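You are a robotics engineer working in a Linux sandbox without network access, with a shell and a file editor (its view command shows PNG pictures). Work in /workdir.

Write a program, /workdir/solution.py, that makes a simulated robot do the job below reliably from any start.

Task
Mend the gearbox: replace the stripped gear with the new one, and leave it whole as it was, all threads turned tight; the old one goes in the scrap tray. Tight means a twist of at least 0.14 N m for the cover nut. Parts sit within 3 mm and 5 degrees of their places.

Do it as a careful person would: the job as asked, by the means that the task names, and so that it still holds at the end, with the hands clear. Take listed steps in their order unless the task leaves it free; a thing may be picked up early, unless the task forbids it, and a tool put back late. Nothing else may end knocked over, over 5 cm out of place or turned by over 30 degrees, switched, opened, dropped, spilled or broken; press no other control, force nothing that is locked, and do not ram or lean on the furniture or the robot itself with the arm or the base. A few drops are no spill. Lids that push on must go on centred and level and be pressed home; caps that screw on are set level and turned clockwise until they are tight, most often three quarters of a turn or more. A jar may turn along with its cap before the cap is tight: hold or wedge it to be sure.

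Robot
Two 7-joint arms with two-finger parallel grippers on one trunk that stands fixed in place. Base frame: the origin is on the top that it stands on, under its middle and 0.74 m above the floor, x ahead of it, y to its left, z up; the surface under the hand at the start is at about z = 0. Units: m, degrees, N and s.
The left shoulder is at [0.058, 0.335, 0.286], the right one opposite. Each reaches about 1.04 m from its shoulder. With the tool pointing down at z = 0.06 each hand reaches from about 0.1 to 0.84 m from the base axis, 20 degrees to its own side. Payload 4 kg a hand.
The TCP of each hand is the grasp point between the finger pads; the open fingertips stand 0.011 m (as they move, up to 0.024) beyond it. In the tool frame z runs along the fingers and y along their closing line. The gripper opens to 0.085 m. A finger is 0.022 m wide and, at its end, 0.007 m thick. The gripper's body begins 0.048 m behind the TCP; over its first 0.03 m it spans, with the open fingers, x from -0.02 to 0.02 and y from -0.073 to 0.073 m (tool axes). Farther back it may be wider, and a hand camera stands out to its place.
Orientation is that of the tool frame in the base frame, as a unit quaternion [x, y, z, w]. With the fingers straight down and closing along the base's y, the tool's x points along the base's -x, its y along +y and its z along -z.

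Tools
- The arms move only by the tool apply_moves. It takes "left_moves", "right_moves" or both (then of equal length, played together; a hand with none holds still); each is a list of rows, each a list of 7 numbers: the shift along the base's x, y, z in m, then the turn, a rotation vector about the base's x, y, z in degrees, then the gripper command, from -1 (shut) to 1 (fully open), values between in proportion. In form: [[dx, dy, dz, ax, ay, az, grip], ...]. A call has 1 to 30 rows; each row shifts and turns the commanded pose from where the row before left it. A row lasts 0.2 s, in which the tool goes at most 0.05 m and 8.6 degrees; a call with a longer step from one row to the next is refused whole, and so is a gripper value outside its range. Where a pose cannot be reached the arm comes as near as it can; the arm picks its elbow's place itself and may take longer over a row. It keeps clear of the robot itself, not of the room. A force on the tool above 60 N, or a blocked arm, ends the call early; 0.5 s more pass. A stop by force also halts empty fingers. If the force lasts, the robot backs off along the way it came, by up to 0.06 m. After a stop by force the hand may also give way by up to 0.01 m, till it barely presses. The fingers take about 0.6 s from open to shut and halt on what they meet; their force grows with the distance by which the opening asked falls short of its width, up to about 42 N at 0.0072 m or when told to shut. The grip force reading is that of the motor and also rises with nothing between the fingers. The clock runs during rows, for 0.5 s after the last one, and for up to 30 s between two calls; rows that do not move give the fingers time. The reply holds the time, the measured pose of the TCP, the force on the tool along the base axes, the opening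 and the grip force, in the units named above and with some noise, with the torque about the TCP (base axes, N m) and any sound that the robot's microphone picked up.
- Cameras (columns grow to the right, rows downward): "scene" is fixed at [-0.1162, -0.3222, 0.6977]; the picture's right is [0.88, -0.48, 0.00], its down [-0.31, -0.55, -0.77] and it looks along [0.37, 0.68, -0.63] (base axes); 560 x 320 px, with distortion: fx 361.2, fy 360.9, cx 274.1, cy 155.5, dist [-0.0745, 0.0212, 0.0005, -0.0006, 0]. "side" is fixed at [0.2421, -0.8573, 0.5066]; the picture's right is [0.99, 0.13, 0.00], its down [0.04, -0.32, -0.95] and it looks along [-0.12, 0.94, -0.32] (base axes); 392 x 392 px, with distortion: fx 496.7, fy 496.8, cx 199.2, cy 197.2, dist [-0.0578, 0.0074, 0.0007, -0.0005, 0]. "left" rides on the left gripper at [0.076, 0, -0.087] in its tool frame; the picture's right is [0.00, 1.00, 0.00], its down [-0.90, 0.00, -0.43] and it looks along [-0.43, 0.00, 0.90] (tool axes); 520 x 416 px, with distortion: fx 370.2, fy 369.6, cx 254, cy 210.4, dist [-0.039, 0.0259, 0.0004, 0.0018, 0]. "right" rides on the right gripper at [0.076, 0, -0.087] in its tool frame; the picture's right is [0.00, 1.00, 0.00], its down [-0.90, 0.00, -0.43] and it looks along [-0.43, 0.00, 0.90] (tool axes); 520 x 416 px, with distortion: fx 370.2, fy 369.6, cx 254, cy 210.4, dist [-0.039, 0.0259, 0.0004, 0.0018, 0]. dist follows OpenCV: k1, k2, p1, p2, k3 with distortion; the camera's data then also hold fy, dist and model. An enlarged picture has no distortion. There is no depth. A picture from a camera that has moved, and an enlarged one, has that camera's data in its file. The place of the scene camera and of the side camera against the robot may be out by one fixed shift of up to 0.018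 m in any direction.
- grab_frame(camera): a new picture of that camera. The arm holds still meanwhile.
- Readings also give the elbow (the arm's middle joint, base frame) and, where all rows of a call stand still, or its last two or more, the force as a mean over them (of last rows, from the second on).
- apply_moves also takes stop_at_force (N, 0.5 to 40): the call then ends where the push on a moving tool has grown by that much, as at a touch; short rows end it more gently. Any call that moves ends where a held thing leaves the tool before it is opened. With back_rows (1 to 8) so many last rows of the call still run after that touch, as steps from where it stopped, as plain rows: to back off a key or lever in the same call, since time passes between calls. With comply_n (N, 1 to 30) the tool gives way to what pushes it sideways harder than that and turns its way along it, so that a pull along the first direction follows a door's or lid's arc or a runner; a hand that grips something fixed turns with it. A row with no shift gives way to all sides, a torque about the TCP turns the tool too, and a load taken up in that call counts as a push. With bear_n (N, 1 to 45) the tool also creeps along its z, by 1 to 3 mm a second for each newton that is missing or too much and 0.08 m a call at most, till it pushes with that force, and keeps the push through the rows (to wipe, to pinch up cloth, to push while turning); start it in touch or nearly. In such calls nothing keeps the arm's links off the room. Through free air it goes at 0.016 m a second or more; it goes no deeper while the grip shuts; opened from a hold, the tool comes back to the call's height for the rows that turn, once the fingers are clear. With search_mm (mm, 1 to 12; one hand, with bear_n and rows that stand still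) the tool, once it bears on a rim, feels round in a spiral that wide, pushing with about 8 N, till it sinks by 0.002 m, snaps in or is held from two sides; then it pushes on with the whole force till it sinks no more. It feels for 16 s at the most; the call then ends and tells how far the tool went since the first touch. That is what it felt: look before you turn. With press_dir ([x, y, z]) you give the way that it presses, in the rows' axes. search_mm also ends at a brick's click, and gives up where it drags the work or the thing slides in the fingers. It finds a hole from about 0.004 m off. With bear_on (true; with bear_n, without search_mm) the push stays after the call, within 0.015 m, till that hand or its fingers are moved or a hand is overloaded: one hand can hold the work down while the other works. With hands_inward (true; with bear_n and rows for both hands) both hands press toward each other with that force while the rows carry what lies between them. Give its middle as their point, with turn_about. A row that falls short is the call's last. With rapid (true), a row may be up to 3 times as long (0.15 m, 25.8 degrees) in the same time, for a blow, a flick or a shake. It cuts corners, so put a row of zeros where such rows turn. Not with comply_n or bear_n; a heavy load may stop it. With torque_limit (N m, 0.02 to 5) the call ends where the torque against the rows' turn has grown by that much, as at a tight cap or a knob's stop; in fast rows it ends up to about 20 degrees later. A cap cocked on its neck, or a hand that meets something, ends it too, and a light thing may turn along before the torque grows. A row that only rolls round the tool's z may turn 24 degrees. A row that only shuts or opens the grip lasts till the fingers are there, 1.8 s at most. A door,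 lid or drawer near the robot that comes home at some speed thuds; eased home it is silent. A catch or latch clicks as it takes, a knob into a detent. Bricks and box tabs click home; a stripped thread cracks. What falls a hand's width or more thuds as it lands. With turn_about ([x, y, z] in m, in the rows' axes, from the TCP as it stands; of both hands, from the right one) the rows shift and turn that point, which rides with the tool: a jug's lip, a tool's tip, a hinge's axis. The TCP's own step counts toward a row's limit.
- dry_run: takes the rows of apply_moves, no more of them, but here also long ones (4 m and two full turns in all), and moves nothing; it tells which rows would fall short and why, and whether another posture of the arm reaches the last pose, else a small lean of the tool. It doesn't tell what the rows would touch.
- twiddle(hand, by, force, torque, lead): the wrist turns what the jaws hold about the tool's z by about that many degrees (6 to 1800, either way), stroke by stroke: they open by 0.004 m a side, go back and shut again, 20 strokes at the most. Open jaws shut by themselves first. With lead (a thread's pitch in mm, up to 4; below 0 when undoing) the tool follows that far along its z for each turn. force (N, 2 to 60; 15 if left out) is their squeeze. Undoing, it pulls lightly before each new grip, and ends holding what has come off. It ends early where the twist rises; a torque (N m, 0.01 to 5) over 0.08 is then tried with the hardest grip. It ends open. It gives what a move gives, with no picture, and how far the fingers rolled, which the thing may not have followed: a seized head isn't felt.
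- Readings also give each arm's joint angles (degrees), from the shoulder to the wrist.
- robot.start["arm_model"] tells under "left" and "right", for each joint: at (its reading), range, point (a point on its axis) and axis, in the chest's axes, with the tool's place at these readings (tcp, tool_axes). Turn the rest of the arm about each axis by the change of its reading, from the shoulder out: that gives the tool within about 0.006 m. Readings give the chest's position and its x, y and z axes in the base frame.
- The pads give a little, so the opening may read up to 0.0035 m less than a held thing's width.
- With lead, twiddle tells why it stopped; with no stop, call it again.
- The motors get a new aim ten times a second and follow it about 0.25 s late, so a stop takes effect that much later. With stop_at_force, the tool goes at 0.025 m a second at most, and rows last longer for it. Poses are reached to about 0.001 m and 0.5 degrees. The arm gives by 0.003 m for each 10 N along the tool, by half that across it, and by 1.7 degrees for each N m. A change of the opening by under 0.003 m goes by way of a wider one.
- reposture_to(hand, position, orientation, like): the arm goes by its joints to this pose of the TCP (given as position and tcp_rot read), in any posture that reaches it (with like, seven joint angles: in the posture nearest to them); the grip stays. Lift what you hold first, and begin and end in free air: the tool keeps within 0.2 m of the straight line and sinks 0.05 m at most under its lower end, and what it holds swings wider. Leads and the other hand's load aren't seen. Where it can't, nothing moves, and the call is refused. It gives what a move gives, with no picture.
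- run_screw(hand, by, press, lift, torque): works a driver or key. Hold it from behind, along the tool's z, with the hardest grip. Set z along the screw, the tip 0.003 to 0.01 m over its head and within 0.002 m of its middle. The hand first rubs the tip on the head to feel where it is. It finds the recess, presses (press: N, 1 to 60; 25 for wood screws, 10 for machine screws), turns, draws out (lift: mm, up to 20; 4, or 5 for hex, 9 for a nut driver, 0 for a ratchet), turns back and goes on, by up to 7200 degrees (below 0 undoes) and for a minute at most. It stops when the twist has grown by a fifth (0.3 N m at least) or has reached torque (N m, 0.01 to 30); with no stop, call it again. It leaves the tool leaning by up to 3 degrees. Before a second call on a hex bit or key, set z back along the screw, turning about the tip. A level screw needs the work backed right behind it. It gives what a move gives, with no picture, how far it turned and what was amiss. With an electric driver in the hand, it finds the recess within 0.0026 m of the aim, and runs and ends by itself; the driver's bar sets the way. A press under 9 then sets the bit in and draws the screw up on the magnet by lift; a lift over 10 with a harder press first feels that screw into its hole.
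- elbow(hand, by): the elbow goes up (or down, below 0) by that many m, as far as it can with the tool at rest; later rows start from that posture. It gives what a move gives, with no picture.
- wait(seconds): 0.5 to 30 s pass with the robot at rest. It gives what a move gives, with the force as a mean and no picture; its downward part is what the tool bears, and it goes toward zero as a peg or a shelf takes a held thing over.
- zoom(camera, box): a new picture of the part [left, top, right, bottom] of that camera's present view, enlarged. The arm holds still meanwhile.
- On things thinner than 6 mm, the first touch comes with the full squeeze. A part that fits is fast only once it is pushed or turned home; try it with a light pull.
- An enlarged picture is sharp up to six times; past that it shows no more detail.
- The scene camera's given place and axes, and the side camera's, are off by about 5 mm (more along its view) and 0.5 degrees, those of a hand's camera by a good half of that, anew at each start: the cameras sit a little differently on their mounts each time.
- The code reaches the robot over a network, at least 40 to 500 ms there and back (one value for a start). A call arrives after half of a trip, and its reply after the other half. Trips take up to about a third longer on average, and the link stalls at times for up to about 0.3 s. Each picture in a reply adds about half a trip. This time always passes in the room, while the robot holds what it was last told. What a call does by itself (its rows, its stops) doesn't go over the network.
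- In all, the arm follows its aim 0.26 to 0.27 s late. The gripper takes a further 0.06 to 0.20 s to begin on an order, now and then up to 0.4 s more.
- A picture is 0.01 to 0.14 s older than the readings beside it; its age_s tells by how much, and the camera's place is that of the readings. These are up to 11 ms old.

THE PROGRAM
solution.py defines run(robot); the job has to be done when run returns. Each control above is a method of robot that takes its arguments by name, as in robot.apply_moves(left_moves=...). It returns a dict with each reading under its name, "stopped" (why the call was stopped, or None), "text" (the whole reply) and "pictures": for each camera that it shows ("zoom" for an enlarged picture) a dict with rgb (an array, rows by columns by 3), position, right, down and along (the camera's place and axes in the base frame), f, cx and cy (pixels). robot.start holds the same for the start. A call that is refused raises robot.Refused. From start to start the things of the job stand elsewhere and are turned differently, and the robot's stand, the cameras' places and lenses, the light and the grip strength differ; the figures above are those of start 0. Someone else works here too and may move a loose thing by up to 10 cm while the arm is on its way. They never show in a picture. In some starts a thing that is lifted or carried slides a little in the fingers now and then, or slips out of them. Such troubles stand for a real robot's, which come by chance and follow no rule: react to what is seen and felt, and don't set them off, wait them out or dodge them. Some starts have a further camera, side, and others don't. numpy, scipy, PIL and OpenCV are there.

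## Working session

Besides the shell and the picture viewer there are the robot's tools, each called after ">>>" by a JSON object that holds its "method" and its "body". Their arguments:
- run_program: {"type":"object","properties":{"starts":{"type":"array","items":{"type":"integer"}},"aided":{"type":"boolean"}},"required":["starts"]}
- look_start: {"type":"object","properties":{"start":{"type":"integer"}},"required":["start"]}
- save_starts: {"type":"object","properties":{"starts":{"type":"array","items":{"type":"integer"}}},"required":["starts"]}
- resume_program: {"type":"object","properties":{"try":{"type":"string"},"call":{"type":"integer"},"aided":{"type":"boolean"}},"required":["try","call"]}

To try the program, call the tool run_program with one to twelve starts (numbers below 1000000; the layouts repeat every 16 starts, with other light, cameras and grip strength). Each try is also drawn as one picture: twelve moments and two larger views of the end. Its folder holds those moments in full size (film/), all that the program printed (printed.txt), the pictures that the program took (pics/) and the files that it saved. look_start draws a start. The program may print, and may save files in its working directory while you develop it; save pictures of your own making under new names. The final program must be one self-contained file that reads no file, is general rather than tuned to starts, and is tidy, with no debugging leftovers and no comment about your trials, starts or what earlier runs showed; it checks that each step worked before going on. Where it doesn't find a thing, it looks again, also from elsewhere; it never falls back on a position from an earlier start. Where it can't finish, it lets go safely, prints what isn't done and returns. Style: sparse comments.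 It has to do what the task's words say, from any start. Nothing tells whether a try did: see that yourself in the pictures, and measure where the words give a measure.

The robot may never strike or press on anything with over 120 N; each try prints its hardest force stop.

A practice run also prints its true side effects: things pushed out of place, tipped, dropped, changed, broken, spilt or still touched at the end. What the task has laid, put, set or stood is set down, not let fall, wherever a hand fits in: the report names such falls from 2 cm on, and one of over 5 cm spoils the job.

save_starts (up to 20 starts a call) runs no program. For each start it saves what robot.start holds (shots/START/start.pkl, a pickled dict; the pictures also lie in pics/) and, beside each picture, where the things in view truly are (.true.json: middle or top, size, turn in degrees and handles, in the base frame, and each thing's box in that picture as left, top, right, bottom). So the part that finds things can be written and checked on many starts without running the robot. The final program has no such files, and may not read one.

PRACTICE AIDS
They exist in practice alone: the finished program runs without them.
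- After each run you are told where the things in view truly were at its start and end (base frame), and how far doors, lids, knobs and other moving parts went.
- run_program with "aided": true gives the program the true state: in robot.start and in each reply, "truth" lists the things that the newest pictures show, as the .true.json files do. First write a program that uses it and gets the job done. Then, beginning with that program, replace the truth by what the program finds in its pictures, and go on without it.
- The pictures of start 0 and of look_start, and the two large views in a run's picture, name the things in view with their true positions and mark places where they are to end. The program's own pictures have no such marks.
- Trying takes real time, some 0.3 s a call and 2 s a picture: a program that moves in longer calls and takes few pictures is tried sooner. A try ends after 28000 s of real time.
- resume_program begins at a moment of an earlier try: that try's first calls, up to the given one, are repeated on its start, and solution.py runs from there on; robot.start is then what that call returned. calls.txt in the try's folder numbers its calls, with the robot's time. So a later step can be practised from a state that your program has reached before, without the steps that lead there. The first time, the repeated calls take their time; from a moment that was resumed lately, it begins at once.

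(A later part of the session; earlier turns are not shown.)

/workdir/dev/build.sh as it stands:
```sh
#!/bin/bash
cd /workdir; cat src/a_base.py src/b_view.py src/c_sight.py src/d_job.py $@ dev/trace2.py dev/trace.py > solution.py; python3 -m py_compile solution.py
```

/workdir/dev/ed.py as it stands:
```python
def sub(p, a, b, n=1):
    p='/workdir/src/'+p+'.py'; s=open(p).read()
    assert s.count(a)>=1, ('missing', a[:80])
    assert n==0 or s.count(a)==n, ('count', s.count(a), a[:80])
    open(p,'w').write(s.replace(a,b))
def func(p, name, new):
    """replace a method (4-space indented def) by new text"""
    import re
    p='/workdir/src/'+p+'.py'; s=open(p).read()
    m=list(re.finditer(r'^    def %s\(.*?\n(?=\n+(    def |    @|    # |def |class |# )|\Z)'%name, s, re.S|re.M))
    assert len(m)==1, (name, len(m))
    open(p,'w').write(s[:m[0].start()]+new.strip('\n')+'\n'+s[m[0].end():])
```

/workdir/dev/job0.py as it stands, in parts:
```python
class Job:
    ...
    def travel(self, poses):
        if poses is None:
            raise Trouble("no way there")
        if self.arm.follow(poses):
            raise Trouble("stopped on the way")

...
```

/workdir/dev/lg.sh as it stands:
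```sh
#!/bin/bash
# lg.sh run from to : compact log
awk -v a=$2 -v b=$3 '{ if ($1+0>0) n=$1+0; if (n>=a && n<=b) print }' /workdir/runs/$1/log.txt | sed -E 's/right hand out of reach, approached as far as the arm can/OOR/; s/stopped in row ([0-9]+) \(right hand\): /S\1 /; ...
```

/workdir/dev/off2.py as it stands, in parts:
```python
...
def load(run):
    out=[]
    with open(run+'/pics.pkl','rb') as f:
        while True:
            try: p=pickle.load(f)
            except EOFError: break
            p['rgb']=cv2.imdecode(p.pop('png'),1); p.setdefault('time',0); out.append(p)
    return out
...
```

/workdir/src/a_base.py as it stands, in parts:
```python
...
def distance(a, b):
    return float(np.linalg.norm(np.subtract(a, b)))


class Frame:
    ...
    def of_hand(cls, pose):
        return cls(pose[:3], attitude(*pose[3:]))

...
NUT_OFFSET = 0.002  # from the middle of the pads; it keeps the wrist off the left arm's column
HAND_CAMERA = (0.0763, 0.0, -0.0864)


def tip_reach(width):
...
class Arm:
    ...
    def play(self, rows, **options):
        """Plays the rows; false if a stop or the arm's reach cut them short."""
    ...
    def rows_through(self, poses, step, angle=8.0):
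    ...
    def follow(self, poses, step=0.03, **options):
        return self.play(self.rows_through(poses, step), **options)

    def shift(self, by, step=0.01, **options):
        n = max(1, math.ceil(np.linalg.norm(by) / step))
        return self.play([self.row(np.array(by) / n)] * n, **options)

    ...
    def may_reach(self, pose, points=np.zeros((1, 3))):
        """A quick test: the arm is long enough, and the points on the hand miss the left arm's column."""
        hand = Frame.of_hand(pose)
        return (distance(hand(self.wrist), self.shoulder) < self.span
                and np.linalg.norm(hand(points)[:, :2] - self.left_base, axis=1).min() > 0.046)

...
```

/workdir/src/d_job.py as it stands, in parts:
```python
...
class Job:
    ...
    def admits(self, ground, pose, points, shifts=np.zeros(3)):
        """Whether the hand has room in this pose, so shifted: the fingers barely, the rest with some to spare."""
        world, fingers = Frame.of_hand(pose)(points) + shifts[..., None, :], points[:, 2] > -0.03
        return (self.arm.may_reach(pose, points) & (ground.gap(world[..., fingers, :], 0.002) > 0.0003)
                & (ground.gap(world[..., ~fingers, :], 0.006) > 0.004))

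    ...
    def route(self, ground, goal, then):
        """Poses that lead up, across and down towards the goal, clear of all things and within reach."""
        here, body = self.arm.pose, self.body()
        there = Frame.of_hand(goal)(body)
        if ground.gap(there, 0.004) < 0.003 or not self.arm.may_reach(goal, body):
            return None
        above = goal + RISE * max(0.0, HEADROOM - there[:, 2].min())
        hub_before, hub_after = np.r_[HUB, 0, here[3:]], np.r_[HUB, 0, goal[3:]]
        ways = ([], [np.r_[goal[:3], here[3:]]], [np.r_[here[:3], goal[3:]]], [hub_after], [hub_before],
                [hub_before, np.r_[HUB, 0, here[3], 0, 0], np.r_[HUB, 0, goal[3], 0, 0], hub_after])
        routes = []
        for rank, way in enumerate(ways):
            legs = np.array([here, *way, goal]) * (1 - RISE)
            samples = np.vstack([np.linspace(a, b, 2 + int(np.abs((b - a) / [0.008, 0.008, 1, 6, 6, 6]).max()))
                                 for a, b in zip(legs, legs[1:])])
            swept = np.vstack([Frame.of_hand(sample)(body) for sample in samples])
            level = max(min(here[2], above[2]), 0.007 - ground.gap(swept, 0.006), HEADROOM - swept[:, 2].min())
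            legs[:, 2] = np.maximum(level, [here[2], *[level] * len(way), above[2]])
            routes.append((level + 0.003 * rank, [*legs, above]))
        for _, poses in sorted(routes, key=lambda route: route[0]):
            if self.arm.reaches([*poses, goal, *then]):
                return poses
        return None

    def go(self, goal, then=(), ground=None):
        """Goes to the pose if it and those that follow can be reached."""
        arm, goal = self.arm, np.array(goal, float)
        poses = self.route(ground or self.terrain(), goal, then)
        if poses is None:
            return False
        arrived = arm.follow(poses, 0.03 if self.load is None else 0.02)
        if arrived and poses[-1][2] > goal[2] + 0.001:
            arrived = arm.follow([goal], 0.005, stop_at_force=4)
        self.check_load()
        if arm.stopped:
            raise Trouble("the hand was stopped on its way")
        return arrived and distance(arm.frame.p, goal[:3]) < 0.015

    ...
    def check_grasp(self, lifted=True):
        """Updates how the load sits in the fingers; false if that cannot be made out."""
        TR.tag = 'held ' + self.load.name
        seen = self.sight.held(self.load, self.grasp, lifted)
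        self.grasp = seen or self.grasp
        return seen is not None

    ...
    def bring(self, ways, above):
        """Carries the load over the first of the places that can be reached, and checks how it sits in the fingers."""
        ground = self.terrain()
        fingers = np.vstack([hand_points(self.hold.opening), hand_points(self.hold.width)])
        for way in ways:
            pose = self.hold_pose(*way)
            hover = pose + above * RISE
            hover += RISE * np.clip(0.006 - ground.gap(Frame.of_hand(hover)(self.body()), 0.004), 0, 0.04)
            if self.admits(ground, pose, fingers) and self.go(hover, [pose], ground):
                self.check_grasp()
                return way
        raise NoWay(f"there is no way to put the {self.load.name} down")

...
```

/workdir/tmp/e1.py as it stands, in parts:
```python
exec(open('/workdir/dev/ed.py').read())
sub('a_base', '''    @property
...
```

View /workdir/tmp/a.png

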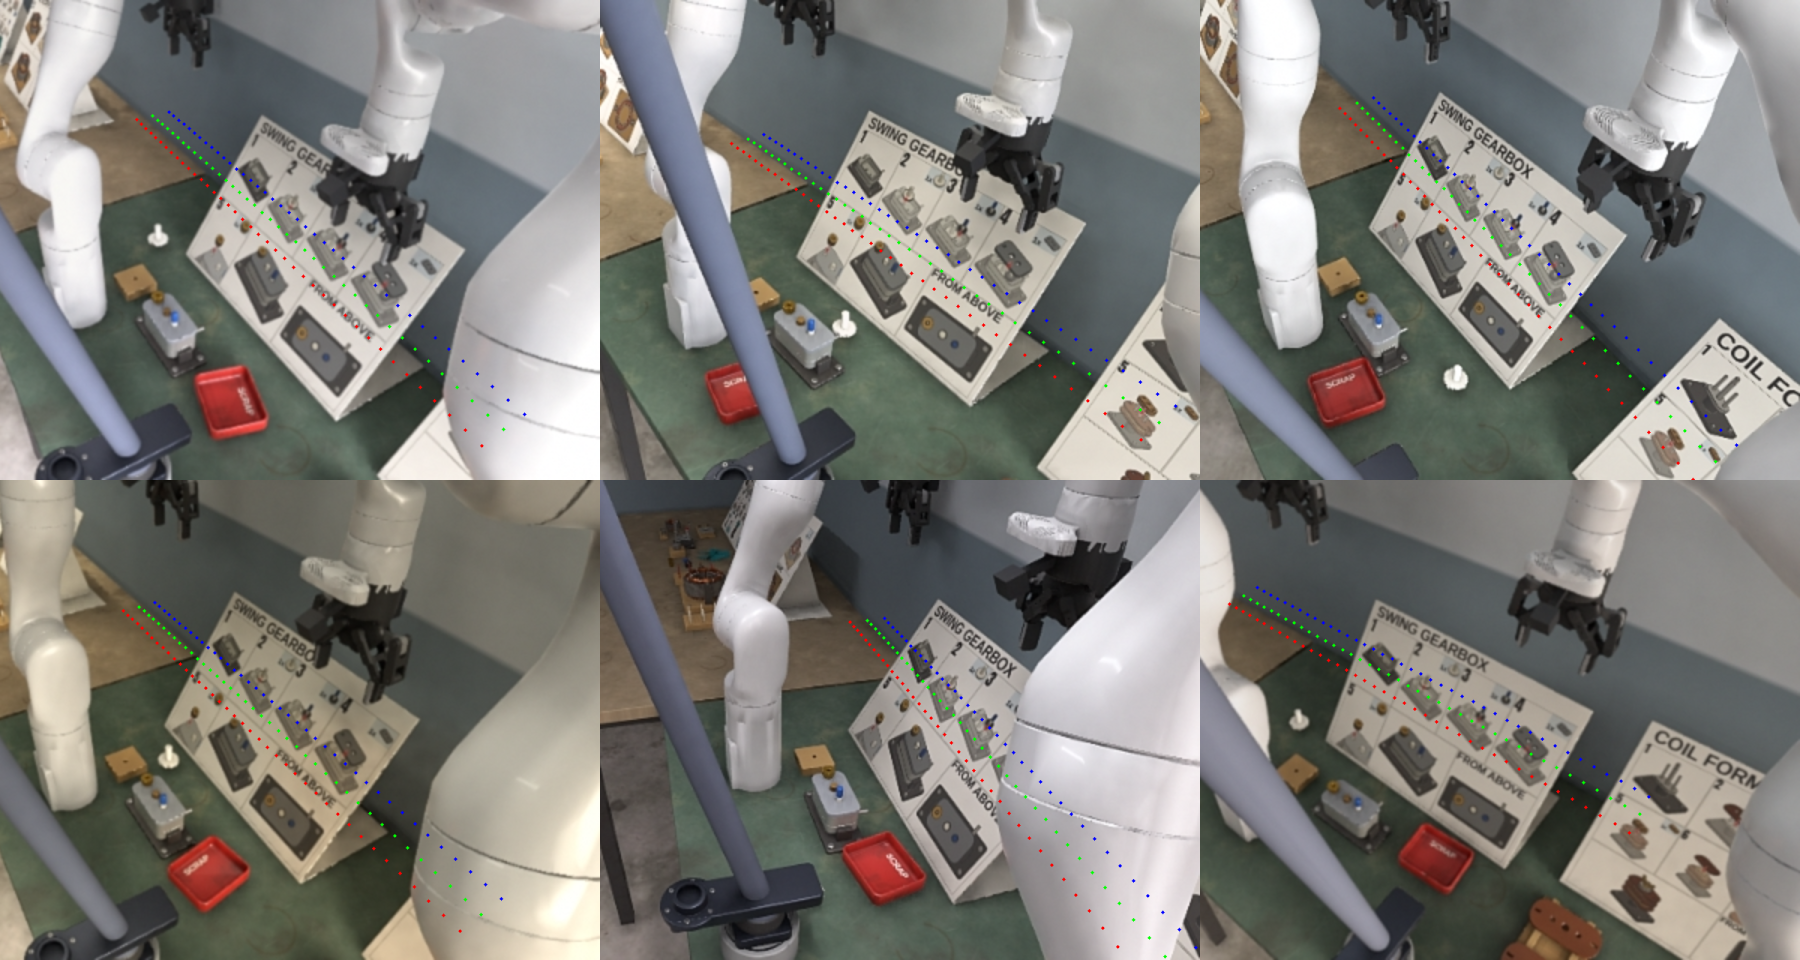

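```bash
cd /workdir; cat > tmp/e2.py <<'E'
exec(open('/workdir/dev/ed.py').read())
sub('a_base', '''HAND_CAMERA = (0.0763, 0.0, -0.0864)
''', '''HAND_CAMERA = (0.0763, 0.0, -0.0864)
AHEAD = 0.48  # the arm stays short of the wall behind the bench
''')
sub('a_base', '''    def shift(self, by, step=0.01, **options):''', '''    def travel(self, poses, step):
        """Follows the poses through free air. The elbow tends to drift towards the wall, and is lifted again."""
        rows = self.rows_through(poses, step)
        while rows:
            before = self.reply["right_elbow"][0]
            count = max(2, int((AHEAD - 0.05 - before) / 0.02))
            if not self.play(rows[:count]):
                return False
            rows = rows[count:]
            if abs(self.reply["right_elbow"][0] - 0.1) > 0.11:
                self.reply = self.robot.elbow(hand="right", by=0.3)
                if self.reply["right_elbow"][0] > max(before, AHEAD - 0.12):
                    return False
        return True

    def shift(self, by, step=0.01, **options):''')
sub('a_base', '''        """A quick test: the arm is long enough, and the points on the hand miss the left arm's column."""
        hand = Frame.of_hand(pose)
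        return (distance(hand(self.wrist), self.shoulder) < self.span
''', '''        """A quick test: the arm is long enough, and the points on the hand miss the wall and the left arm's column."""
        hand = Frame.of_hand(pose)
        return (distance(hand(self.wrist), self.shoulder) < self.span and hand(points)[:, 0].max() < AHEAD
''')
sub('d_job', '''            routes.append((level + 0.003 * rank, [*legs, above]))
''', '''            if swept[:, 0].max() < max(AHEAD, swept[:len(body), 0].max() + 0.002):
                routes.append((level + 0.003 * rank, [*legs, above]))
''')
sub('d_job', '''arrived = arm.follow(poses, 0.03 if''', '''arrived = arm.travel(poses, 0.03 if''')
sub('d_job', '''            if self.admits(ground, pose, fingers) and self.go(hover, [pose], ground):
                self.check_grasp()
                return way
''', '''            try:
                arrived = self.admits(ground, pose, fingers) and self.go(hover, [pose], ground)
            except Trouble:
                if self.load is not None:
                    self.failed_spots.append(way[0])
                raise
            if arrived:
                self.check_grasp()
                return way
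''')
E
python3 tmp/e2.py; dev/build.sh
```

```text
(no output)
```

>>> {"method": "run_program", "body": {"starts": [64,65,66,67,68,69,70,71,72,73,74,75], "aided": true}}

```text
start 64: the program ran to its end; ended at 698 s after 362 calls; force stops 0; side effects: none; picture: runs/046_start64/film.png
truly, at the start (base frame, m): new gear middle [0.262, 0.419, 0.024], turned -95.0 degrees; clutch spindle middle [0.16, 0.173, 0.057], turned -90.0 degrees; gear cover middle [0.16, 0.19, 0.058], turned -90.0 degrees; cover nut middle [0.16, 0.228, 0.069], turned -90.0 degrees; stripped gear middle [0.16, 0.197, 0.046], turned -90.0 degrees; scrap tray top [0.177, 0.039, 0.004], turned -106.0 degrees; gearbox leaflet middle [0.391, 0.153, 0.133], turned -90.0 degrees; scrap tray middle [0.177, 0.039, 0.013], turned -106.0 degrees; former cheek middle [0.213, -0.192, 0.02], turned -88.0 degrees; coil former leaflet middle [0.384, -0.36, 0.133], turned -90.0 degrees; former cheek middle [0.125, -0.192, 0.02], turned -90.0 degrees; cheek rest middle [0.125, -0.192, 0.009], turned -90.0 degrees
truly, at the end (base frame, m): new gear middle [0.16, 0.197, 0.046], turned -93.0 degrees; clutch spindle middle [0.16, 0.173, 0.057], turned -90.0 degrees; gear cover middle [0.16, 0.19, 0.058], turned -90.0 degrees; cover nut middle [0.16, 0.228, 0.069], turned 7.0 degrees; stripped gear middle [0.178, 0.04, 0.028], turned -90.0 degrees; scrap tray top [0.177, 0.039, 0.004], turned -106.0 degrees; gear block middle [0.17, 0.335, 0.009], turned -90.0 degrees; scrap tray middle [0.177, 0.039, 0.013], turned -106.0 degrees; gearbox leaflet middle [0.391, 0.153, 0.133], turned -90.0 degrees; former cheek middle [0.125, -0.192, 0.02], turned -90.0 degrees; former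 cheek middle [0.213, -0.192, 0.02], turned -88.0 degrees; cheek rest middle [0.125, -0.192, 0.009], turned -90.0 degrees
The gearbox is mended.
sim 698 s, real 804 s, 362 calls

start 65: the program ran to its end; ended at 835 s after 502 calls; force stops 0; side effects: none; picture: runs/046_start65/film.png
truly, at the start (base frame, m): new gear middle [0.239, 0.323, 0.024], turned 78.0 degrees; clutch spindle middle [0.16, 0.173, 0.057], turned -90.0 degrees; gear cover middle [0.16, 0.19, 0.058], turned -90.0 degrees; cover nut middle [0.16, 0.228, 0.069], turned -90.0 degrees; stripped gear middle [0.16, 0.197, 0.046], turned -90.0 degrees; gearbox leaflet middle [0.39, 0.182, 0.133], turned -89.0 degrees; former cheek middle [0.213, -0.192, 0.02], turned -88.0 degrees; gear block middle [0.17, 0.335, 0.009], turned -90.0 degrees; former cheek middle [0.125, -0.192, 0.02], turned -90.0 degrees
truly, at the end (base frame, m): new gear middle [0.16, 0.197, 0.046], turned 113.0 degrees; clutch spindle middle [0.16, 0.173, 0.057], turned -91.0 degrees; gear cover middle [0.16, 0.19, 0.058], turned -90.0 degrees; cover nut middle [0.16, 0.228, 0.069], turned 24.0 degrees; stripped gear middle [0.012, 0.18, 0.028], turned -87.0 degrees; scrap tray top [0.011, 0.18, 0.004], turned 171.0 degrees; gear block middle [0.17, 0.335, 0.009], turned -90.0 degrees; scrap tray middle [0.011, 0.18, 0.013], turned 171.0 degrees; gearbox leaflet middle [0.39, 0.182, 0.133], turned -89.0 degrees; former cheek middle [0.125, -0.192, 0.02], turned -90.0 degrees; former cheek middle [0.213, -0.192, 0.02], turned -88.0 degrees; cheek rest middle [0.125, -0.192, 0.009], turned -90.0 degrees; former cheek middle [0.037, -0.192, 0.02], turned -92.0 degrees
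The new gear is not where it was.
The gearbox is mended.
sim 835 s, real 1003 s, 502 calls

start 66: the program ran to its end; ended at 637 s after 330 calls; force stops 0; side effects: none; picture: runs/046_start66/film.png
truly, at the start (base frame, m): new gear middle [0.241, 0.186, 0.024], turned 70.0 degrees; clutch spindle middle [0.16, 0.173, 0.057], turned -90.0 degrees; gear cover middle [0.16, 0.19, 0.058], turned -90.0 degrees; cover nut middle [0.16, 0.228, 0.069], turned -90.0 degrees; stripped gear middle [0.16, 0.197, 0.046], turned -90.0 degrees; scrap tray top [0.044, 0.172, 0.004], turned -12.0 degrees; gearbox leaflet middle [0.391, 0.178, 0.133], turned -90.0 degrees; former cheek middle [0.213, -0.192, 0.02], turned -88.0 degrees; gear block middle [0.17, 0.335, 0.009], turned -90.0 degrees
truly, at the end (base frame, m): new gear middle [0.16, 0.197, 0.046], turned 70.0 degrees; clutch spindle middle [0.16, 0.173, 0.057], turned -90.0 degrees; gear cover middle [0.16, 0.19, 0.058], turned -90.0 degrees; cover nut middle [0.16, 0.228, 0.069], turned 40.0 degrees; stripped gear middle [0.044, 0.171, 0.028], turned -91.0 degrees; scrap tray top [0.044, 0.172, 0.004], turned -12.0 degrees; scrap tray middle [0.044, 0.172, 0.013], turned -12.0 degrees; gear block middle [0.17, 0.335, 0.009], turned -90.0 degrees; gearbox leaflet middle [0.391, 0.178, 0.133], turned -90.0 degrees; former cheek middle [0.125, -0.192, 0.02], turned -90.0 degrees; former cheek middle [0.213, -0.192, 0.02], turned -88.0 degrees; cheek rest middle [0.125, -0.192, 0.009], turned -90.0 degrees
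The gearbox is mended.
sim 637 s, real 728 s, 330 calls

start 67: the program ran to its end; ended at 650 s after 354 calls; force stops 0; side effects: none; picture: runs/046_start67/film.png
truly, at the start (base frame, m): new gear middle [0.238, 0.304, 0.024], turned 177.0 degrees; clutch spindle middle [0.16, 0.173, 0.057], turned -90.0 degrees; gear cover middle [0.16, 0.19, 0.058], turned -90.0 degrees; cover nut middle [0.16, 0.228, 0.069], turned -90.0 degrees; stripped gear middle [0.16, 0.197, 0.046], turned -90.0 degrees; scrap tray top [0.141, 0.032, 0.004], turned -103.0 degrees; gearbox leaflet middle [0.384, 0.193, 0.133], turned -89.0 degrees; scrap tray middle [0.141, 0.032, 0.013], turned -103.0 degrees; gear block middle [0.17, 0.335, 0.009], turned -90.0 degrees; former cheek middle [0.213, -0.192, 0.02], turned -88.0 degrees
truly, at the end (base frame, m): new gear middle [0.16, 0.197, 0.046], turned 179.0 degrees; clutch spindle middle [0.16, 0.173, 0.057], turned -90.0 degrees; gear cover middle [0.16, 0.19, 0.058], turned -90.0 degrees; cover nut middle [0.16, 0.228, 0.069], turned 37.0 degrees; stripped gear middle [0.141, 0.032, 0.028], turned -90.0 degrees; scrap tray top [0.141, 0.032, 0.004], turned -103.0 degrees; gearbox leaflet middle [0.384, 0.193, 0.133], turned -89.0 degrees; gear block middle [0.17, 0.335, 0.009], turned -90.0 degrees; scrap tray middle [0.141, 0.032, 0.013], turned -103.0 degrees; former cheek middle [0.125, -0.192, 0.02], turned -90.0 degrees; former cheek middle [0.213, -0.192, 0.02], turned -88.0 degrees; cheek rest middle [0.125, -0.192, 0.009], turned -90.0 degrees; former cheek middle [0.037, -0.192, 0.02], turned -92.0 degrees
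The gearbox is mended.
sim 650 s, real 811 s, 354 calls

start 68: the program ran to its end; ended at 816 s after 423 calls; force stops 0; side effects: none; picture: runs/046_start68/film.png
truly, at the start (base frame, m): new gear middle [0.05, 0.146, 0.024], turned -16.0 degrees; clutch spindle middle [0.16, 0.173, 0.057], turned -90.0 degrees; gear cover middle [0.16, 0.19, 0.058], turned -90.0 degrees; cover nut middle [0.16, 0.228, 0.069], turned -90.0 degrees; scrap tray top [0.123, 0.037, 0.004], turned -91.0 degrees; gearbox leaflet middle [0.36, 0.206, 0.133], turned -85.0 degrees; former cheek middle [0.213, -0.192, 0.02], turned -88.0 degrees; scrap tray middle [0.123, 0.037, 0.013], turned -91.0 degrees; former cheek middle [0.125, -0.192, 0.02], turned -90.0 degrees; coil former leaflet middle [0.384, -0.36, 0.133], turned -90.0 degrees; cheek rest middle [0.125, -0.192, 0.009], turned -90.0 degrees
truly, at the end (base frame, m): new gear middle [0.16, 0.197, 0.046], turned -9.0 degrees; clutch spindle middle [0.16, 0.173, 0.057], turned -89.0 degrees; gear cover middle [0.16, 0.19, 0.058], turned -90.0 degrees; cover nut middle [0.16, 0.228, 0.069], turned 35.0 degrees; stripped gear middle [0.123, 0.038, 0.028], turned -105.0 degrees; scrap tray top [0.123, 0.037, 0.004], turned -91.0 degrees; gearbox leaflet middle [0.36, 0.206, 0.133], turned -85.0 degrees; gear block middle [0.17, 0.335, 0.009], turned -90.0 degrees; scrap tray middle [0.123, 0.037, 0.013], turned -91.0 degrees; former cheek middle [0.125, -0.192, 0.02], turned -90.0 degrees; former cheek middle [0.213, -0.192, 0.02], turned -88.0 degrees; cheek rest middle [0.125, -0.192, 0.009], turned -90.0 degrees; former cheek middle [0.037, -0.192, 0.02], turned -92.0 degrees
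The cover has slipped out.
The cover is not where it was.
The gearbox is mended.
sim 816 s, real 902 s, 423 calls

start 69: the program ran to its end; ended at 41 s after 29 calls; force stops 0; side effects: none; picture: runs/046_start69/film.png
truly, at the start (base frame, m): new gear middle [0.229, 0.102, 0.024], turned -15.0 degrees; clutch spindle middle [0.16, 0.223, 0.057], turned -90.0 degrees; gear cover middle [0.16, 0.24, 0.058], turned -90.0 degrees; cover nut middle [0.16, 0.278, 0.069], turned -90.0 degrees; stripped gear middle [0.16, 0.247, 0.046], turned -90.0 degrees; scrap tray top [0.071, 0.169, 0.004], turned -8.0 degrees; gearbox leaflet middle [0.385, 0.264, 0.133], turned -88.0 degrees; former cheek middle [0.213, -0.142, 0.02], turned -88.0 degrees; gear block middle [0.17, 0.385, 0.009], turned -90.0 degrees; coil former leaflet middle [0.384, -0.31, 0.133], turned -90.0 degrees
truly, at the end (base frame, m): new gear middle [0.229, 0.102, 0.024], turned -15.0 degrees; clutch spindle middle [0.16, 0.223, 0.057], turned -90.0 degrees; gear cover middle [0.16, 0.24, 0.058], turned -90.0 degrees; cover nut middle [0.16, 0.278, 0.069], turned -90.0 degrees; stripped gear middle [0.16, 0.247, 0.046], turned -90.0 degrees; scrap tray top [0.071, 0.169, 0.004], turned -8.0 degrees; scrap tray middle [0.071, 0.169, 0.013], turned -8.0 degrees; gear block middle [0.17, 0.385, 0.009], turned -90.0 degrees; gearbox leaflet middle [0.385, 0.264, 0.133], turned -88.0 degrees; former cheek middle [0.125, -0.142, 0.02], turned -90.0 degrees; former cheek middle [0.213, -0.142, 0.02], turned -88.0 degrees; cheek rest middle [0.125, -0.142, 0.009], turned -90.0 degrees; former cheek middle [0.037, -0.142, 0.02], turned -92.0 degrees
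tep
    return self.find(self.missing[0])
           ~~~~~~~~~^^^^^^^^^^^^^^^^^
  File "solution.py", line 1033, in find
    for guess in self.guesses(part, shots):
                 ~~~~~~~~~~~~^^^^^^^^^^^^^
  File "solution.py", line 1017, in guesses
    found = self.sight.search(part, views, self.spots(part, part is TRAY), 6, (0,) * (part is TRAY), Sight.COARSE)
  File "solution.py", line 724, in search
    for frame, colour in poses_by_colour(part.shape, views, spots, count, rests):
                         ~~~~~~~~~~~~~~~^^^^^^^^^^^^^^^^^^^^^^^^^^^^^^^^^^^^^^^^
  File "solution.py", line 648, in poses_by_colour
    value = np.max([colour_match(views, shape[0].colour, size, spots[:, None] + probes @ R.T).mean(1) for R in planes], 0)
                    ^^^^^^^^^^^^^^^^^^^^^^^^^^^^^^^^^^^^^^^^^^^^^^^^^^^^^^^^^^^^^^^^^^^^^^^^^^^^^^
AttributeError: 'float' object has no attribute 'mean'

sim 41 s, real 66 s, 29 calls

start 70: the program ran to its end; ended at 688 s after 367 calls; force stops 0; side effects: none; picture: runs/046_start70/film.png
truly, at the start (base frame, m): new gear middle [0.249, 0.39, 0.024], turned -141.0 degrees; clutch spindle middle [0.16, 0.173, 0.057], turned -90.0 degrees; gear cover middle [0.16, 0.19, 0.058], turned -90.0 degrees; cover nut middle [0.16, 0.228, 0.069], turned -90.0 degrees; stripped gear middle [0.16, 0.197, 0.046], turned -90.0 degrees; scrap tray top [0.209, 0.003, 0.004], turned -124.0 degrees; gearbox leaflet middle [0.389, 0.204, 0.133], turned -90.0 degrees; scrap tray middle [0.209, 0.003, 0.013], turned -124.0 degrees; former cheek middle [0.213, -0.192, 0.02], turned -88.0 degrees; gear block middle [0.17, 0.335, 0.009], turned -90.0 degrees; former cheek middle [0.125, -0.192, 0.02], turned -90.0 degrees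; cheek rest middle [0.125, -0.192, 0.009], turned -90.0 degrees
truly, at the end (base frame, m): new gear middle [0.16, 0.197, 0.046], turned -156.0 degrees; clutch spindle middle [0.16, 0.173, 0.057], turned -90.0 degrees; gear cover middle [0.16, 0.19, 0.058], turned -90.0 degrees; cover nut middle [0.16, 0.228, 0.069], turned 35.0 degrees; stripped gear middle [0.21, 0.004, 0.028], turned -90.0 degrees; scrap tray top [0.209, 0.003, 0.004], turned -124.0 degrees; gear block middle [0.17, 0.335, 0.009], turned -90.0 degrees; gearbox leaflet middle [0.389, 0.204, 0.133], turned -90.0 degrees; scrap tray middle [0.209, 0.003, 0.013], turned -124.0 degrees; former cheek middle [0.125, -0.192, 0.02], turned -90.0 degrees; former cheek middle [0.213, -0.192, 0.02], turned -88.0 degrees; cheek rest middle [0.125, -0.192, 0.009], turned -90.0 degrees; former cheek middle [0.037, -0.192, 0.02], turned -92.0 degrees
The gearbox is mended.
sim 688 s, real 791 s, 367 calls

start 71: the program ran to its end; ended at 645 s after 353 calls; force stops 0; side effects: none; picture: runs/046_start71/film.png
truly, at the start (base frame, m): new gear middle [0.085, 0.101, 0.024], turned -32.0 degrees; clutch spindle middle [0.16, 0.173, 0.057], turned -90.0 degrees; gear cover middle [0.16, 0.19, 0.058], turned -90.0 degrees; cover nut middle [0.16, 0.228, 0.069], turned -90.0 degrees; stripped gear middle [0.16, 0.197, 0.046], turned -90.0 degrees; scrap tray top [0.168, -0.001, 0.004], turned -79.0 degrees; gearbox leaflet middle [0.379, 0.157, 0.133], turned -90.0 degrees; scrap tray middle [0.168, -0.001, 0.013], turned -79.0 degrees; gear block middle [0.17, 0.335, 0.009], turned -90.0 degrees; former cheek middle [0.213, -0.192, 0.02], turned -88.0 degrees
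truly, at the end (base frame, m): new gear middle [0.16, 0.197, 0.046], turned -31.0 degrees; clutch spindle middle [0.16, 0.173, 0.057], turned -90.0 degrees; gear cover middle [0.159, 0.19, 0.058], turned -90.0 degrees; cover nut middle [0.16, 0.228, 0.069], turned 37.0 degrees; stripped gear middle [0.168, 0.0, 0.028], turned -90.0 degrees; scrap tray top [0.168, -0.001, 0.004], turned -79.0 degrees; gearbox leaflet middle [0.379, 0.157, 0.133], turned -90.0 degrees; gear block middle [0.17, 0.335, 0.009], turned -90.0 degrees; scrap tray middle [0.168, -0.001, 0.013], turned -79.0 degrees; former cheek middle [0.125, -0.192, 0.02], turned -90.0 degrees; former cheek middle [0.213, -0.192, 0.02], turned -88.0 degrees; cheek rest middle [0.125, -0.192, 0.009], turned -90.0 degrees; former cheek middle [0.037, -0.192, 0.02], turned -92.0 degrees
The gearbox is mended.
sim 645 s, real 774 s, 353 calls

start 72: the program ran to its end; ended at 823 s after 357 calls; force stops 0; side effects: none; picture: runs/046_start72/film.png
truly, at the start (base frame, m): new gear middle [0.242, 0.301, 0.024], turned -83.0 degrees; clutch spindle middle [0.16, 0.173, 0.057], turned -90.0 degrees; gear cover middle [0.16, 0.19, 0.058], turned -90.0 degrees; cover nut middle [0.16, 0.228, 0.069], turned -90.0 degrees; stripped gear middle [0.16, 0.197, 0.046], turned -90.0 degrees; scrap tray top [0.175, 0.06, 0.004], turned 11.0 degrees; gearbox leaflet middle [0.384, 0.19, 0.133], turned -90.0 degrees; scrap tray middle [0.175, 0.06, 0.013], turned 11.0 degrees; gear block middle [0.17, 0.335, 0.009], turned -90.0 degrees
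truly, at the end (base frame, m): new gear middle [0.16, 0.197, 0.046], turned -42.0 degrees; clutch spindle middle [0.16, 0.173, 0.057], turned -90.0 degrees; gear cover middle [0.16, 0.19, 0.058], turned -90.0 degrees; cover nut middle [0.16, 0.228, 0.069], turned 34.0 degrees; stripped gear middle [0.175, 0.062, 0.028], turned -90.0 degrees; scrap tray top [0.175, 0.06, 0.004], turned 11.0 degrees; scrap tray middle [0.175, 0.06, 0.013], turned 11.0 degrees; gearbox leaflet middle [0.384, 0.19, 0.133], turned -90.0 degrees; gear block middle [0.17, 0.335, 0.009], turned -90.0 degrees; former cheek middle [0.125, -0.192, 0.02], turned -90.0 degrees; former cheek middle [0.213, -0.192, 0.02], turned -88.0 degrees; cheek rest middle [0.125, -0.192, 0.009], turned -90.0 degrees; former cheek middle [0.037, -0.192, 0.02], turned -92.0 degrees
The gearbox is mended.
sim 823 s, real 873 s, 357 calls

start 73: the program ran to its end; ended at 738 s after 411 calls; force stops 0; side effects: none; picture: runs/046_start73/film.png
truly, at the start (base frame, m): new gear middle [0.041, 0.111, 0.024], turned -163.0 degrees; clutch spindle middle [0.16, 0.173, 0.057], turned -90.0 degrees; gear cover middle [0.16, 0.19, 0.058], turned -90.0 degrees; cover nut middle [0.16, 0.228, 0.069], turned -90.0 degrees; stripped gear middle [0.16, 0.197, 0.046], turned -90.0 degrees; scrap tray top [0.14, 0.022, 0.004], turned -74.0 degrees; gearbox leaflet middle [0.36, 0.202, 0.133], turned -92.0 degrees; scrap tray middle [0.14, 0.022, 0.013], turned -74.0 degrees; gear block middle [0.17, 0.335, 0.009], turned -90.0 degrees; former cheek middle [0.125, -0.192, 0.02], turned -90.0 degrees; cheek rest middle [0.125, -0.192, 0.009], turned -90.0 degrees; coil former leaflet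 middle [0.384, -0.36, 0.133], turned -90.0 degrees
truly, at the end (base frame, m): new gear middle [0.16, 0.197, 0.046], turned -128.0 degrees; clutch spindle middle [0.16, 0.173, 0.057], turned -89.0 degrees; gear cover middle [0.16, 0.19, 0.058], turned -90.0 degrees; cover nut middle [0.16, 0.228, 0.069], turned -23.0 degrees; stripped gear middle [0.139, 0.022, 0.028], turned -90.0 degrees; scrap tray top [0.139, 0.022, 0.004], turned -73.0 degrees; gearbox leaflet middle [0.36, 0.202, 0.133], turned -92.0 degrees; gear block middle [0.17, 0.335, 0.009], turned -90.0 degrees; scrap tray middle [0.139, 0.022, 0.013], turned -73.0 degrees; former cheek middle [0.125, -0.192, 0.02], turned -90.0 degrees; cheek rest middle [0.125, -0.192, 0.009], turned -90.0 degrees; former cheek middle [0.037, -0.192, 0.02], turned -92.0 degrees
The cover has slipped out.
The gearbox is mended.
sim 738 s, real 860 s, 411 calls

start 74: the program ran to its end; ended at 706 s after 394 calls; force stops 0; side effects: none; picture: runs/046_start74/film.png
truly, at the start (base frame, m): new gear middle [0.064, 0.218, 0.024], turned -33.0 degrees; clutch spindle middle [0.16, 0.173, 0.057], turned -90.0 degrees; gear cover middle [0.16, 0.19, 0.058], turned -90.0 degrees; cover nut middle [0.16, 0.228, 0.069], turned -90.0 degrees; stripped gear middle [0.16, 0.197, 0.046], turned -90.0 degrees; scrap tray top [0.126, 0.012, 0.004], turned -117.0 degrees; gearbox leaflet middle [0.356, 0.119, 0.133], turned -91.0 degrees; gear block middle [0.17, 0.335, 0.009], turned -90.0 degrees; scrap tray middle [0.126, 0.012, 0.013], turned -117.0 degrees
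truly, at the end (base frame, m): new gear middle [0.16, 0.197, 0.046], turned -52.0 degrees; clutch spindle middle [0.159, 0.173, 0.057], turned -90.0 degrees; gear cover middle [0.159, 0.19, 0.058], turned -91.0 degrees; cover nut middle [0.16, 0.228, 0.069], turned 36.0 degrees; stripped gear middle [0.127, 0.011, 0.028], turned -37.0 degrees; scrap tray top [0.126, 0.012, 0.004], turned -117.0 degrees; gearbox leaflet middle [0.356, 0.119, 0.133], turned -91.0 degrees; gear block middle [0.17, 0.335, 0.009], turned -90.0 degrees; scrap tray middle [0.126, 0.012, 0.013], turned -117.0 degrees; former cheek middle [0.125, -0.192, 0.02], turned -90.0 degrees; former cheek middle [0.213, -0.192, 0.02], turned -88.0 degrees; cheek rest middle [0.125, -0.192, 0.009], turned -90.0 degrees; former cheek middle [0.037, -0.192, 0.02], turned -92.0 degrees
The gearbox is mended.
sim 706 s, real 878 s, 394 calls

start 75: the program ran to its end; ended at 624 s after 346 calls; force stops 0; side effects: none; picture: runs/046_start75/film.png
truly, at the start (base frame, m): new gear middle [0.081, 0.05, 0.024], turned -161.0 degrees; clutch spindle middle [0.16, 0.173, 0.057], turned -90.0 degrees; gear cover middle [0.16, 0.19, 0.058], turned -90.0 degrees; cover nut middle [0.16, 0.228, 0.069], turned -90.0 degrees; stripped gear middle [0.16, 0.197, 0.046], turned -90.0 degrees; scrap tray top [0.196, 0.071, 0.004], turned -80.0 degrees; gearbox leaflet middle [0.362, 0.207, 0.133], turned -89.0 degrees; scrap tray middle [0.196, 0.071, 0.013], turned -80.0 degrees; former cheek middle [0.213, -0.192, 0.02], turned -88.0 degrees
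truly, at the end (base frame, m): new gear middle [0.16, 0.197, 0.046], turned -174.0 degrees; clutch spindle middle [0.16, 0.173, 0.057], turned -140.0 degrees; gear cover middle [0.16, 0.19, 0.058], turned -90.0 degrees; cover nut middle [0.16, 0.228, 0.069], turned 34.0 degrees; stripped gear middle [0.196, 0.072, 0.028], turned -90.0 degrees; scrap tray top [0.196, 0.071, 0.004], turned -80.0 degrees; gearbox leaflet middle [0.362, 0.207, 0.133], turned -89.0 degrees; scrap tray middle [0.196, 0.071, 0.013], turned -80.0 degrees; gear block middle [0.17, 0.335, 0.009], turned -90.0 degrees; former cheek middle [0.125, -0.192, 0.02], turned -90.0 degrees; former cheek middle [0.213, -0.192, 0.02], turned -88.0 degrees; cheek rest middle [0.125, -0.192, 0.009], turned -90.0 degrees; former cheek middle [0.037, -0.192, 0.02], turned -92.0 degrees
The gearbox is mended.
sim 624 s, real 757 s, 346 calls
```

```bash
cd /workdir; dev/lg.sh 046_start69 0 40 170; for d in runs/046_*; do echo $d $(grep "# twist" $d/log.txt | cut -d' ' -f3) elbow $(grep -c " elb " $d/log.txt) maxEx $(grep -o "E\[[-0-9]*" $d/log.txt | cut -c3- | sort -n | tail -1) $(grep -c leant $d/log.txt); done
```

```text
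1 rep t4.8 [376.0 10.1 370.6] y0.0 l0.0 F[-1.3, -0.5, 0.5] M[0.0, 0.0, 0.0] w85.1 g0  E[16, -22, 68] new g[229, 102, 24] y-15 t0 spind[160, 223, 57] y-90 t0 cover[160, 24
2 rep t7.4 [375.9 10.2 370.5] y0.0 l0.0 F[-0.5, -0.2, 0.0] M[0.02, -0.03, -0.04] w85.1 g0  E[16, -22, 68] 
3 rep t10.0 [376.0 10.1 370.5] y0.0 l0.0 F[-0.7, -0.4, -0.6] M[-0.03, -0.02, 0.0] w85.1 g0  E[16, -22, 68] 
4 dry ok
5 app13 t13.3 [293.7 14.3 328.8] y-94.1 l3.9 F[-0.3, -0.3, 0.8] M[0.01, -0.01, 0.0] w85.1 g0  E[10, -25, 70] forme[37, -142, 20] y-92 t0 cheek[125, -142, 9] y-90 t0 tray[
6 app11 t16.1 [219.9 19.4 289.7] y-180.1 l8.1 F[-0.4, -0.1, -0.4] M[-0.03, 0.0, 0.0] w85.1 g0  E[6, -26, 70] 
7 pic tour
8 dry ok
9 app8 t18.6 [219.5 220.5 289.8] y-180.0 l7.8 F[0.0, -0.6, -0.2] M[0.01, -0.02, 0.0] w85.1 g0  E[8, -8, 62] 
10 pic tour
11 dry ok
12 app11 t21.6 [200.1 119.2 290.8] y-255.2 l7.7 F[-0.5, -1.1, 1.3] M[0.02, -0.03, 0.0] w85.1 g0  E[5, -12, 65] 
13 pic tour
14 dry ok
15 app19 t26.2 [200.7 156.7 290.1] y-112.7 l8.1 F[-0.5, 0.6, -1.0] M[-0.01, 0.02, -0.04] w85.1 g0  E[10, -18, 68] 
16 app1 t27.0 [200.1 159.2 291.0] y-104.8 l8.6 F[-0.1, 1.0, 0.4] M[-0.02, 0.0, -0.01] w85.1 g0  E[10, -18, 68] 
17 pic tour
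18 dry ok
19 app7 t32.0 [161.1 237.5 140.0] y-89.7 l-0.2 F[-0.4, 0.7, -0.6] M[-0.01, 0.03, 0.0] w85.1 g0  E[12, -4, 59] 
20 pic box
21 dry ok
22 app7 t34.4 [160.6 239.0 120.3] y-135.5 l-0.0 F[-0.3, 0.0, 0.0] M[-0.05, -0.04, 0.0] w85.1 g0  E[9, -3, 58] 
23 pic box
24 dry ok
25 app13 t38.3 [160.3 237.2 129.1] y-224.9 l-15.1 F[0.3, -0.2, -0.1] M[0.02, 0.02, -0.01] w85.1 g0  E[8, -5, 60] 
26 pic box
27 dry ok
28 app7 t40.7 [159.9 237.8 140.1] y-269.8 l0.1 F[0.1, 0.5, 0.4] M[-0.01, -0.02, 0.0] w85.1 g0  E[1, -1, 56] 
29 pic box
# calibrated 4 0.6076 [0.1599, 0.2393, -0.0] 89.7068 [0.0, -0.0006, -0.0033, -0.0027, -0.0002, 0.0033]
# chart scrap tray [('0.53 0.62', 'err [0.1, -0.2, -0.5] t0/0'), ('0.53 0.62', 'err [0.1, -0.2, -0.5] t0/0')]
# chart new gear [('0.28 0.68', 'err [-1.0, -0.4, 0.0] t0/0'), ('0.13 0.38', 'err [81.2, -38.0, 0.0] t0/0')]
# == find new gear
# Traceback (most recent call last):
  File "solution.py", line 1835, in run
    try: _run(TR)
         ~~~~^^^^
  File "solution.py", line 1774, in run
    job.work()
    ~~~~~~~~^^
  File "solution.py", line 1747, in work
    self.step()
    ~~~~~~~~~^^
  File "solution.py", line 1713, in step
    return self.find(self.missing[0])
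           ~~~~~~~~~^^^^^^^^^^^^^^^^^
  File "solution.py", line 1033, in find
    for guess in self.guesses(part, shots):
                 ~~~~~~~~~~~~^^^^^^^^^^^^^
  File "solution.py", line 1017, in guesses
    found = self.sight.search(part, views, self.spots(part, part is TRAY), 6, (0,) * (part is TRAY), Sight.COARSE)
  File "solution.py", line 724, in search
    for frame, colour in poses_by_colour(part.shape, views, spots, count, rests):
                         ~~~~~~~~~~~~~~~^^^^^^^^^^^^^^^^^^^^^^^^^^^^^^^^^^^^^^^^
  File "solution.py", line 648, in poses_by_colour
    value = np.max([colour_match(views, shape[0].colour, size, spots[:, None] + probes @ R.T).mean(1) for R in planes], 0)
                    ^^^^^^^^^^^^^^^^^^^^^^^^^^^^^^^^^^^^^^^^^^^^^^^^^^^^^^^^^^^^^^^^^^^^^^^^^^^^^^
AttributeError: 'float' object has no attribute 'mean'

runs/046_start64 0.15 0.11 0.15 -0.1 elbow 1 maxEx 17 0
runs/046_start65 0.15 0.12 0.12 0.16 elbow 9 maxEx 29 0
runs/046_start66 0.19 -0.13 elbow 2 maxEx 19 0
runs/046_start67 0.13 0.13 0.14 0.15 0.14 elbow 1 maxEx 18 0
runs/046_start68 0.15 0.12 0.16 elbow 3 maxEx 21 0
runs/046_start69 elbow 0 maxEx 16 0
runs/046_start70 0.12 0.17 0.15 0.08 elbow 2 maxEx 19 0
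runs/046_start71 -0.09 -0.13 elbow 3 maxEx 20 0
runs/046_start72 0.03 0.18 0.1 0.11 0.1 0.07 elbow 1 maxEx 18 0
runs/046_start73 0.1 0.08 0.14 elbow 4 maxEx 24 0
runs/046_start74 0.02 0.0 0.06 0.12 0.08 0.11 0.12 elbow 1 maxEx 18 0
runs/046_start75 0.15 0.14 0.14 elbow 1 maxEx 18 0
```

```bash
cd /workdir; for s in 64 66 73 74; do echo "--- $s"; awk '/== slip/{p=1} p' runs/046_start$s/log.txt | grep "torq" | sed -E 's/E\[[^]]*\]//; s/(new g|spind|cover|strip)\[[^]]*\] y-?[0-9]+ t[0-9]+//g; s/stopped in row/S/' | cut -c1-220; awk '/== tighten/{p=1} /== slip/{p=0} p' runs/046_start$s/log.txt | grep "torq\|bear" | sed -E 's/E\[[^]]*\]//; s/(new g|spind|cover|strip)\[[^]]*\] y-?[0-9]+ t[0-9]+//g; s/stopped in row/S/' | cut -c1-150 | tail -2; done
```

```text
--- 64
342 app30 t645.3 [161.5 226.7 89.9] y-218.6 l0.5 F[-2.0, 1.5, 0.1] M[0.03, 0.06, 0.15] w19.9 g33 torq=0.25  nut[160, 228, 69] y13 t0 
346 app30 t660.0 [161.1 226.5 90.4] y-218.8 l0.1 F[0.3, -0.2, 1.1] M[0.0, 0.06, 0.11] w20.0 g33 torq=0.25  nut[160, 228, 69] y11 t0 
350 app30 t674.2 [161.7 226.0 91.0] y-219.2 l0.3 F[2.1, 3.2, 0.6] M[0.04, -0.08, 0.15] w20.0 g33 torq=0.25  nut[160, 228, 69] y9 t0 
354 app30 t687.4 [162.4 226.6 90.5] y-206.1 l0.5 F[0.0, -0.4, -0.6] M[-0.05, 0.02, -0.1] w19.9 g33 torq=0.25  nut[160, 228, 69] y7 t0 S 25 (right hand): the torque grew by the amount asked; the commanded pose is now the 
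334 app17 t621.4 [159.5 224.7 91.3] y-285.5 l0.8 F[0.7, -2.6, -0.2] M[-0.06, 0.0, -0.02] w20.1 g33 torq=0.08  nut[160, 228, 69] y76 t0 
338 app17 t630.4 [162.0 229.1 90.0] y-138.8 l0.5 F[-0.7, -0.1, -0.2] M[0.03, -0.02, -0.08] w20.1 g32 torq=0.08  nut[160, 228, 69] y30 t0 S 6 (right ha
--- 66
319 app30 t620.6 [161.8 225.9 90.0] y-218.5 l0.4 F[1.8, 3.1, 0.7] M[0.13, -0.01, 0.19] w20.2 g40 torq=0.25   nut[160, 228, 69] y40 t0 
322 app30 t625.7 [162.1 228.4 90.5] y-161.0 l0.4 F[-0.1, 1.4, -0.4] M[0.05, -0.04, -0.13] w19.9 g40 torq=0.25  S 3 (right hand): the torque grew by the amount asked; the commanded pose is now the measured one
311 app17 t596.0 [159.3 225.3 90.4] y-285.3 l0.5 F[-1.5, -2.4, 0.1] M[0.05, 0.01, 0.03] w19.8 g41 torq=0.08  nut[160, 228, 69] y106 t0 
315 app17 t605.3 [162.0 229.4 90.6] y-140.4 l0.5 F[0.4, -0.9, 0.6] M[0.02, 0.01, -0.06] w20.1 g41 torq=0.08  nut[160, 228, 69] y59 t0 S 6 (right hand)
--- 73
396 app30 t699.7 [162.2 225.4 90.5] y-218.6 l0.3 F[-0.3, -1.1, 0.6] M[-0.02, 0.07, 0.1] w19.8 g36 torq=0.25  nut[160, 228, 69] y-19 t0 
399 app30 t713.2 [163.0 224.7 90.5] y-219.0 l0.2 F[2.6, 0.6, 0.2] M[0.05, 0.01, 0.08] w20.1 g36 torq=0.25  nut[160, 228, 69] y-21 t0 
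403 app30 t727.6 [162.7 225.1 90.4] y-218.8 l0.4 F[1.8, 3.7, 0.1] M[0.0, 0.02, 0.14] w20.0 g35 torq=0.25  nut[160, 228, 69] y-23 t0 
389 app17 t677.7 [159.5 225.6 91.1] y-285.2 l0.3 F[0.9, 4.1, -0.3] M[0.06, -0.03, 0.03] w19.8 g36 torq=0.08  nut[160, 227, 69] y44 t0 
392 app17 t685.8 [161.3 228.2 90.7] y-138.7 l0.4 F[-2.0, 1.2, 0.0] M[-0.02, -0.07, -0.07] w19.8 g36 torq=0.08  nut[160, 227, 69] y-2 t0 S 6 (right han
--- 74
363 app30 t617.5 [162.6 225.5 91.1] y-218.6 l-0.1 F[0.2, -0.7, -2.7] M[0.03, -0.01, 0.02] w19.9 g21 torq=0.25  nut[160, 228, 69] y45 t0 
366 app30 t629.1 [162.2 225.9 90.3] y-219.2 l-0.1 F[1.7, 4.3, -0.2] M[-0.01, 0.05, 0.0] w20.3 g22 torq=0.25   nut[160, 228, 69] y44 t0 
369 app30 t642.3 [162.6 225.4 90.8] y-218.5 l0.1 F[1.2, 3.1, 0.1] M[0.02, 0.0, 0.06] w20.1 g22 torq=0.25   nut[160, 228, 69] y41 t0 
374 app30 t656.0 [161.3 226.2 90.1] y-219.0 l-0.4 F[1.5, 2.9, 0.1] M[0.06, -0.02, 0.12] w19.9 g21 torq=0.25   nut[160, 228, 69] y39 t0 
378 app30 t670.7 [162.4 225.2 90.9] y-219.0 l-0.1 F[0.8, 3.2, -0.7] M[0.1, 0.03, 0.08] w19.9 g22 torq=0.25  nut[160, 228, 69] y37 t0 
382 app30 t685.2 [162.2 225.8 90.8] y-219.2 l-0.1 F[0.6, 3.2, 1.2] M[0.13, -0.05, 0.11] w19.9 g22 torq=0.25    nut[160, 228, 69] y36 t0 
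386 app30 t696.8 [161.4 226.0 90.5] y-218.9 l-0.1 F[1.6, 4.7, 0.1] M[0.12, -0.03, 0.12] w19.8 g22 torq=0.25  
355 app17 t595.7 [159.4 225.5 90.9] y-285.1 l-0.0 F[-2.0, 1.5, -0.5] M[0.03, -0.02, 0.05] w20.0 g22 torq=0.08  nut[160, 228, 69] y103 t0 
358 app16 t603.5 [162.1 229.1 90.2] y-144.6 l0.1 F[-0.7, 2.2, 0.4] M[-0.02, -0.07, -0.09] w19.9 g22 torq=0.08  nut[160, 228, 69] y53 t0 S 6 (right han
```

```bash
cd /workdir; ls dev tmp | tr '\n' ' '; echo; grep -l "twi " runs/*/log.txt | head -20; grep -l twiddle runs/*/solution.py | head -30 | tr '\n' ' '; python3 - <<'E'
import pickle
f=open('/workdir/runs/046_start74/pics.pkl','rb')
while True:
    try: p=pickle.load(f)
    except EOFError: break
print(p['truth']['nut'])
E
```

```text
dev: base.py build.sh col1.py creep.py e1.py e10.py e11.py e12.py e13.py e14.py e15.py e16.py e17.py e18.py e19.py e2.py e20.py e21.py e22.py e3.py e4.py e5.py e6.py e7.py e8.py e9.py ed.py job0.py last.py lg.sh lib0.py mk.sh mkres.py mont.py motion0.py off.py off2.py pk.py pv.py s1.py shapes.py sight_aided.py st.py t1.py t10.py t11.py t12.py t13.py t14.py t15.py t16.py t17.py t18.py t18.sh t19.py t2.py t20.py t21.py t22.py t3.py t4.py t5.py t6.py t7.py t8.py t9.py trace.py trace2.py view.py x1.py x2.py x3.py x4.py x5.py x6.py  tmp: a.png b.png e1.py e2.py e3.py e4.py e5.py e6.py mounts.pkl o1.txt o2.txt sc_a.png sc_b.png src_v1 src_v2 src_v3 states.pkl 
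runs/020_start1/log.txt
runs/021_start0/log.txt
runs/021_start1/log.txt
runs/005_start13/solution.py runs/006_start13/solution.py runs/007_start13/solution.py runs/018_start13/solution.py runs/020_start1/solution.py runs/021_start0/solution.py runs/021_start1/solution.py runs/022_start1/solution.py runs/022_start2/solution.py runs/023_start2/solution.py runs/024_start2/solution.py runs/025_start1/solution.py runs/025_start2/solution.py runs/026_start0/solution.py runs/026_start2/solution.py runs/027_start0/solution.py runs/027_start5/solution.py runs/028_start1/solution.py runs/028_start2/solution.py {'name': 'cover nut', 'centre': [0.16, 0.228, 0.069], 'size': [0.02, 0.02, 0.014], 'yaw': 36.0, 'tilt': 0, 'foot_top_z': [0.062, 0.076]}
```

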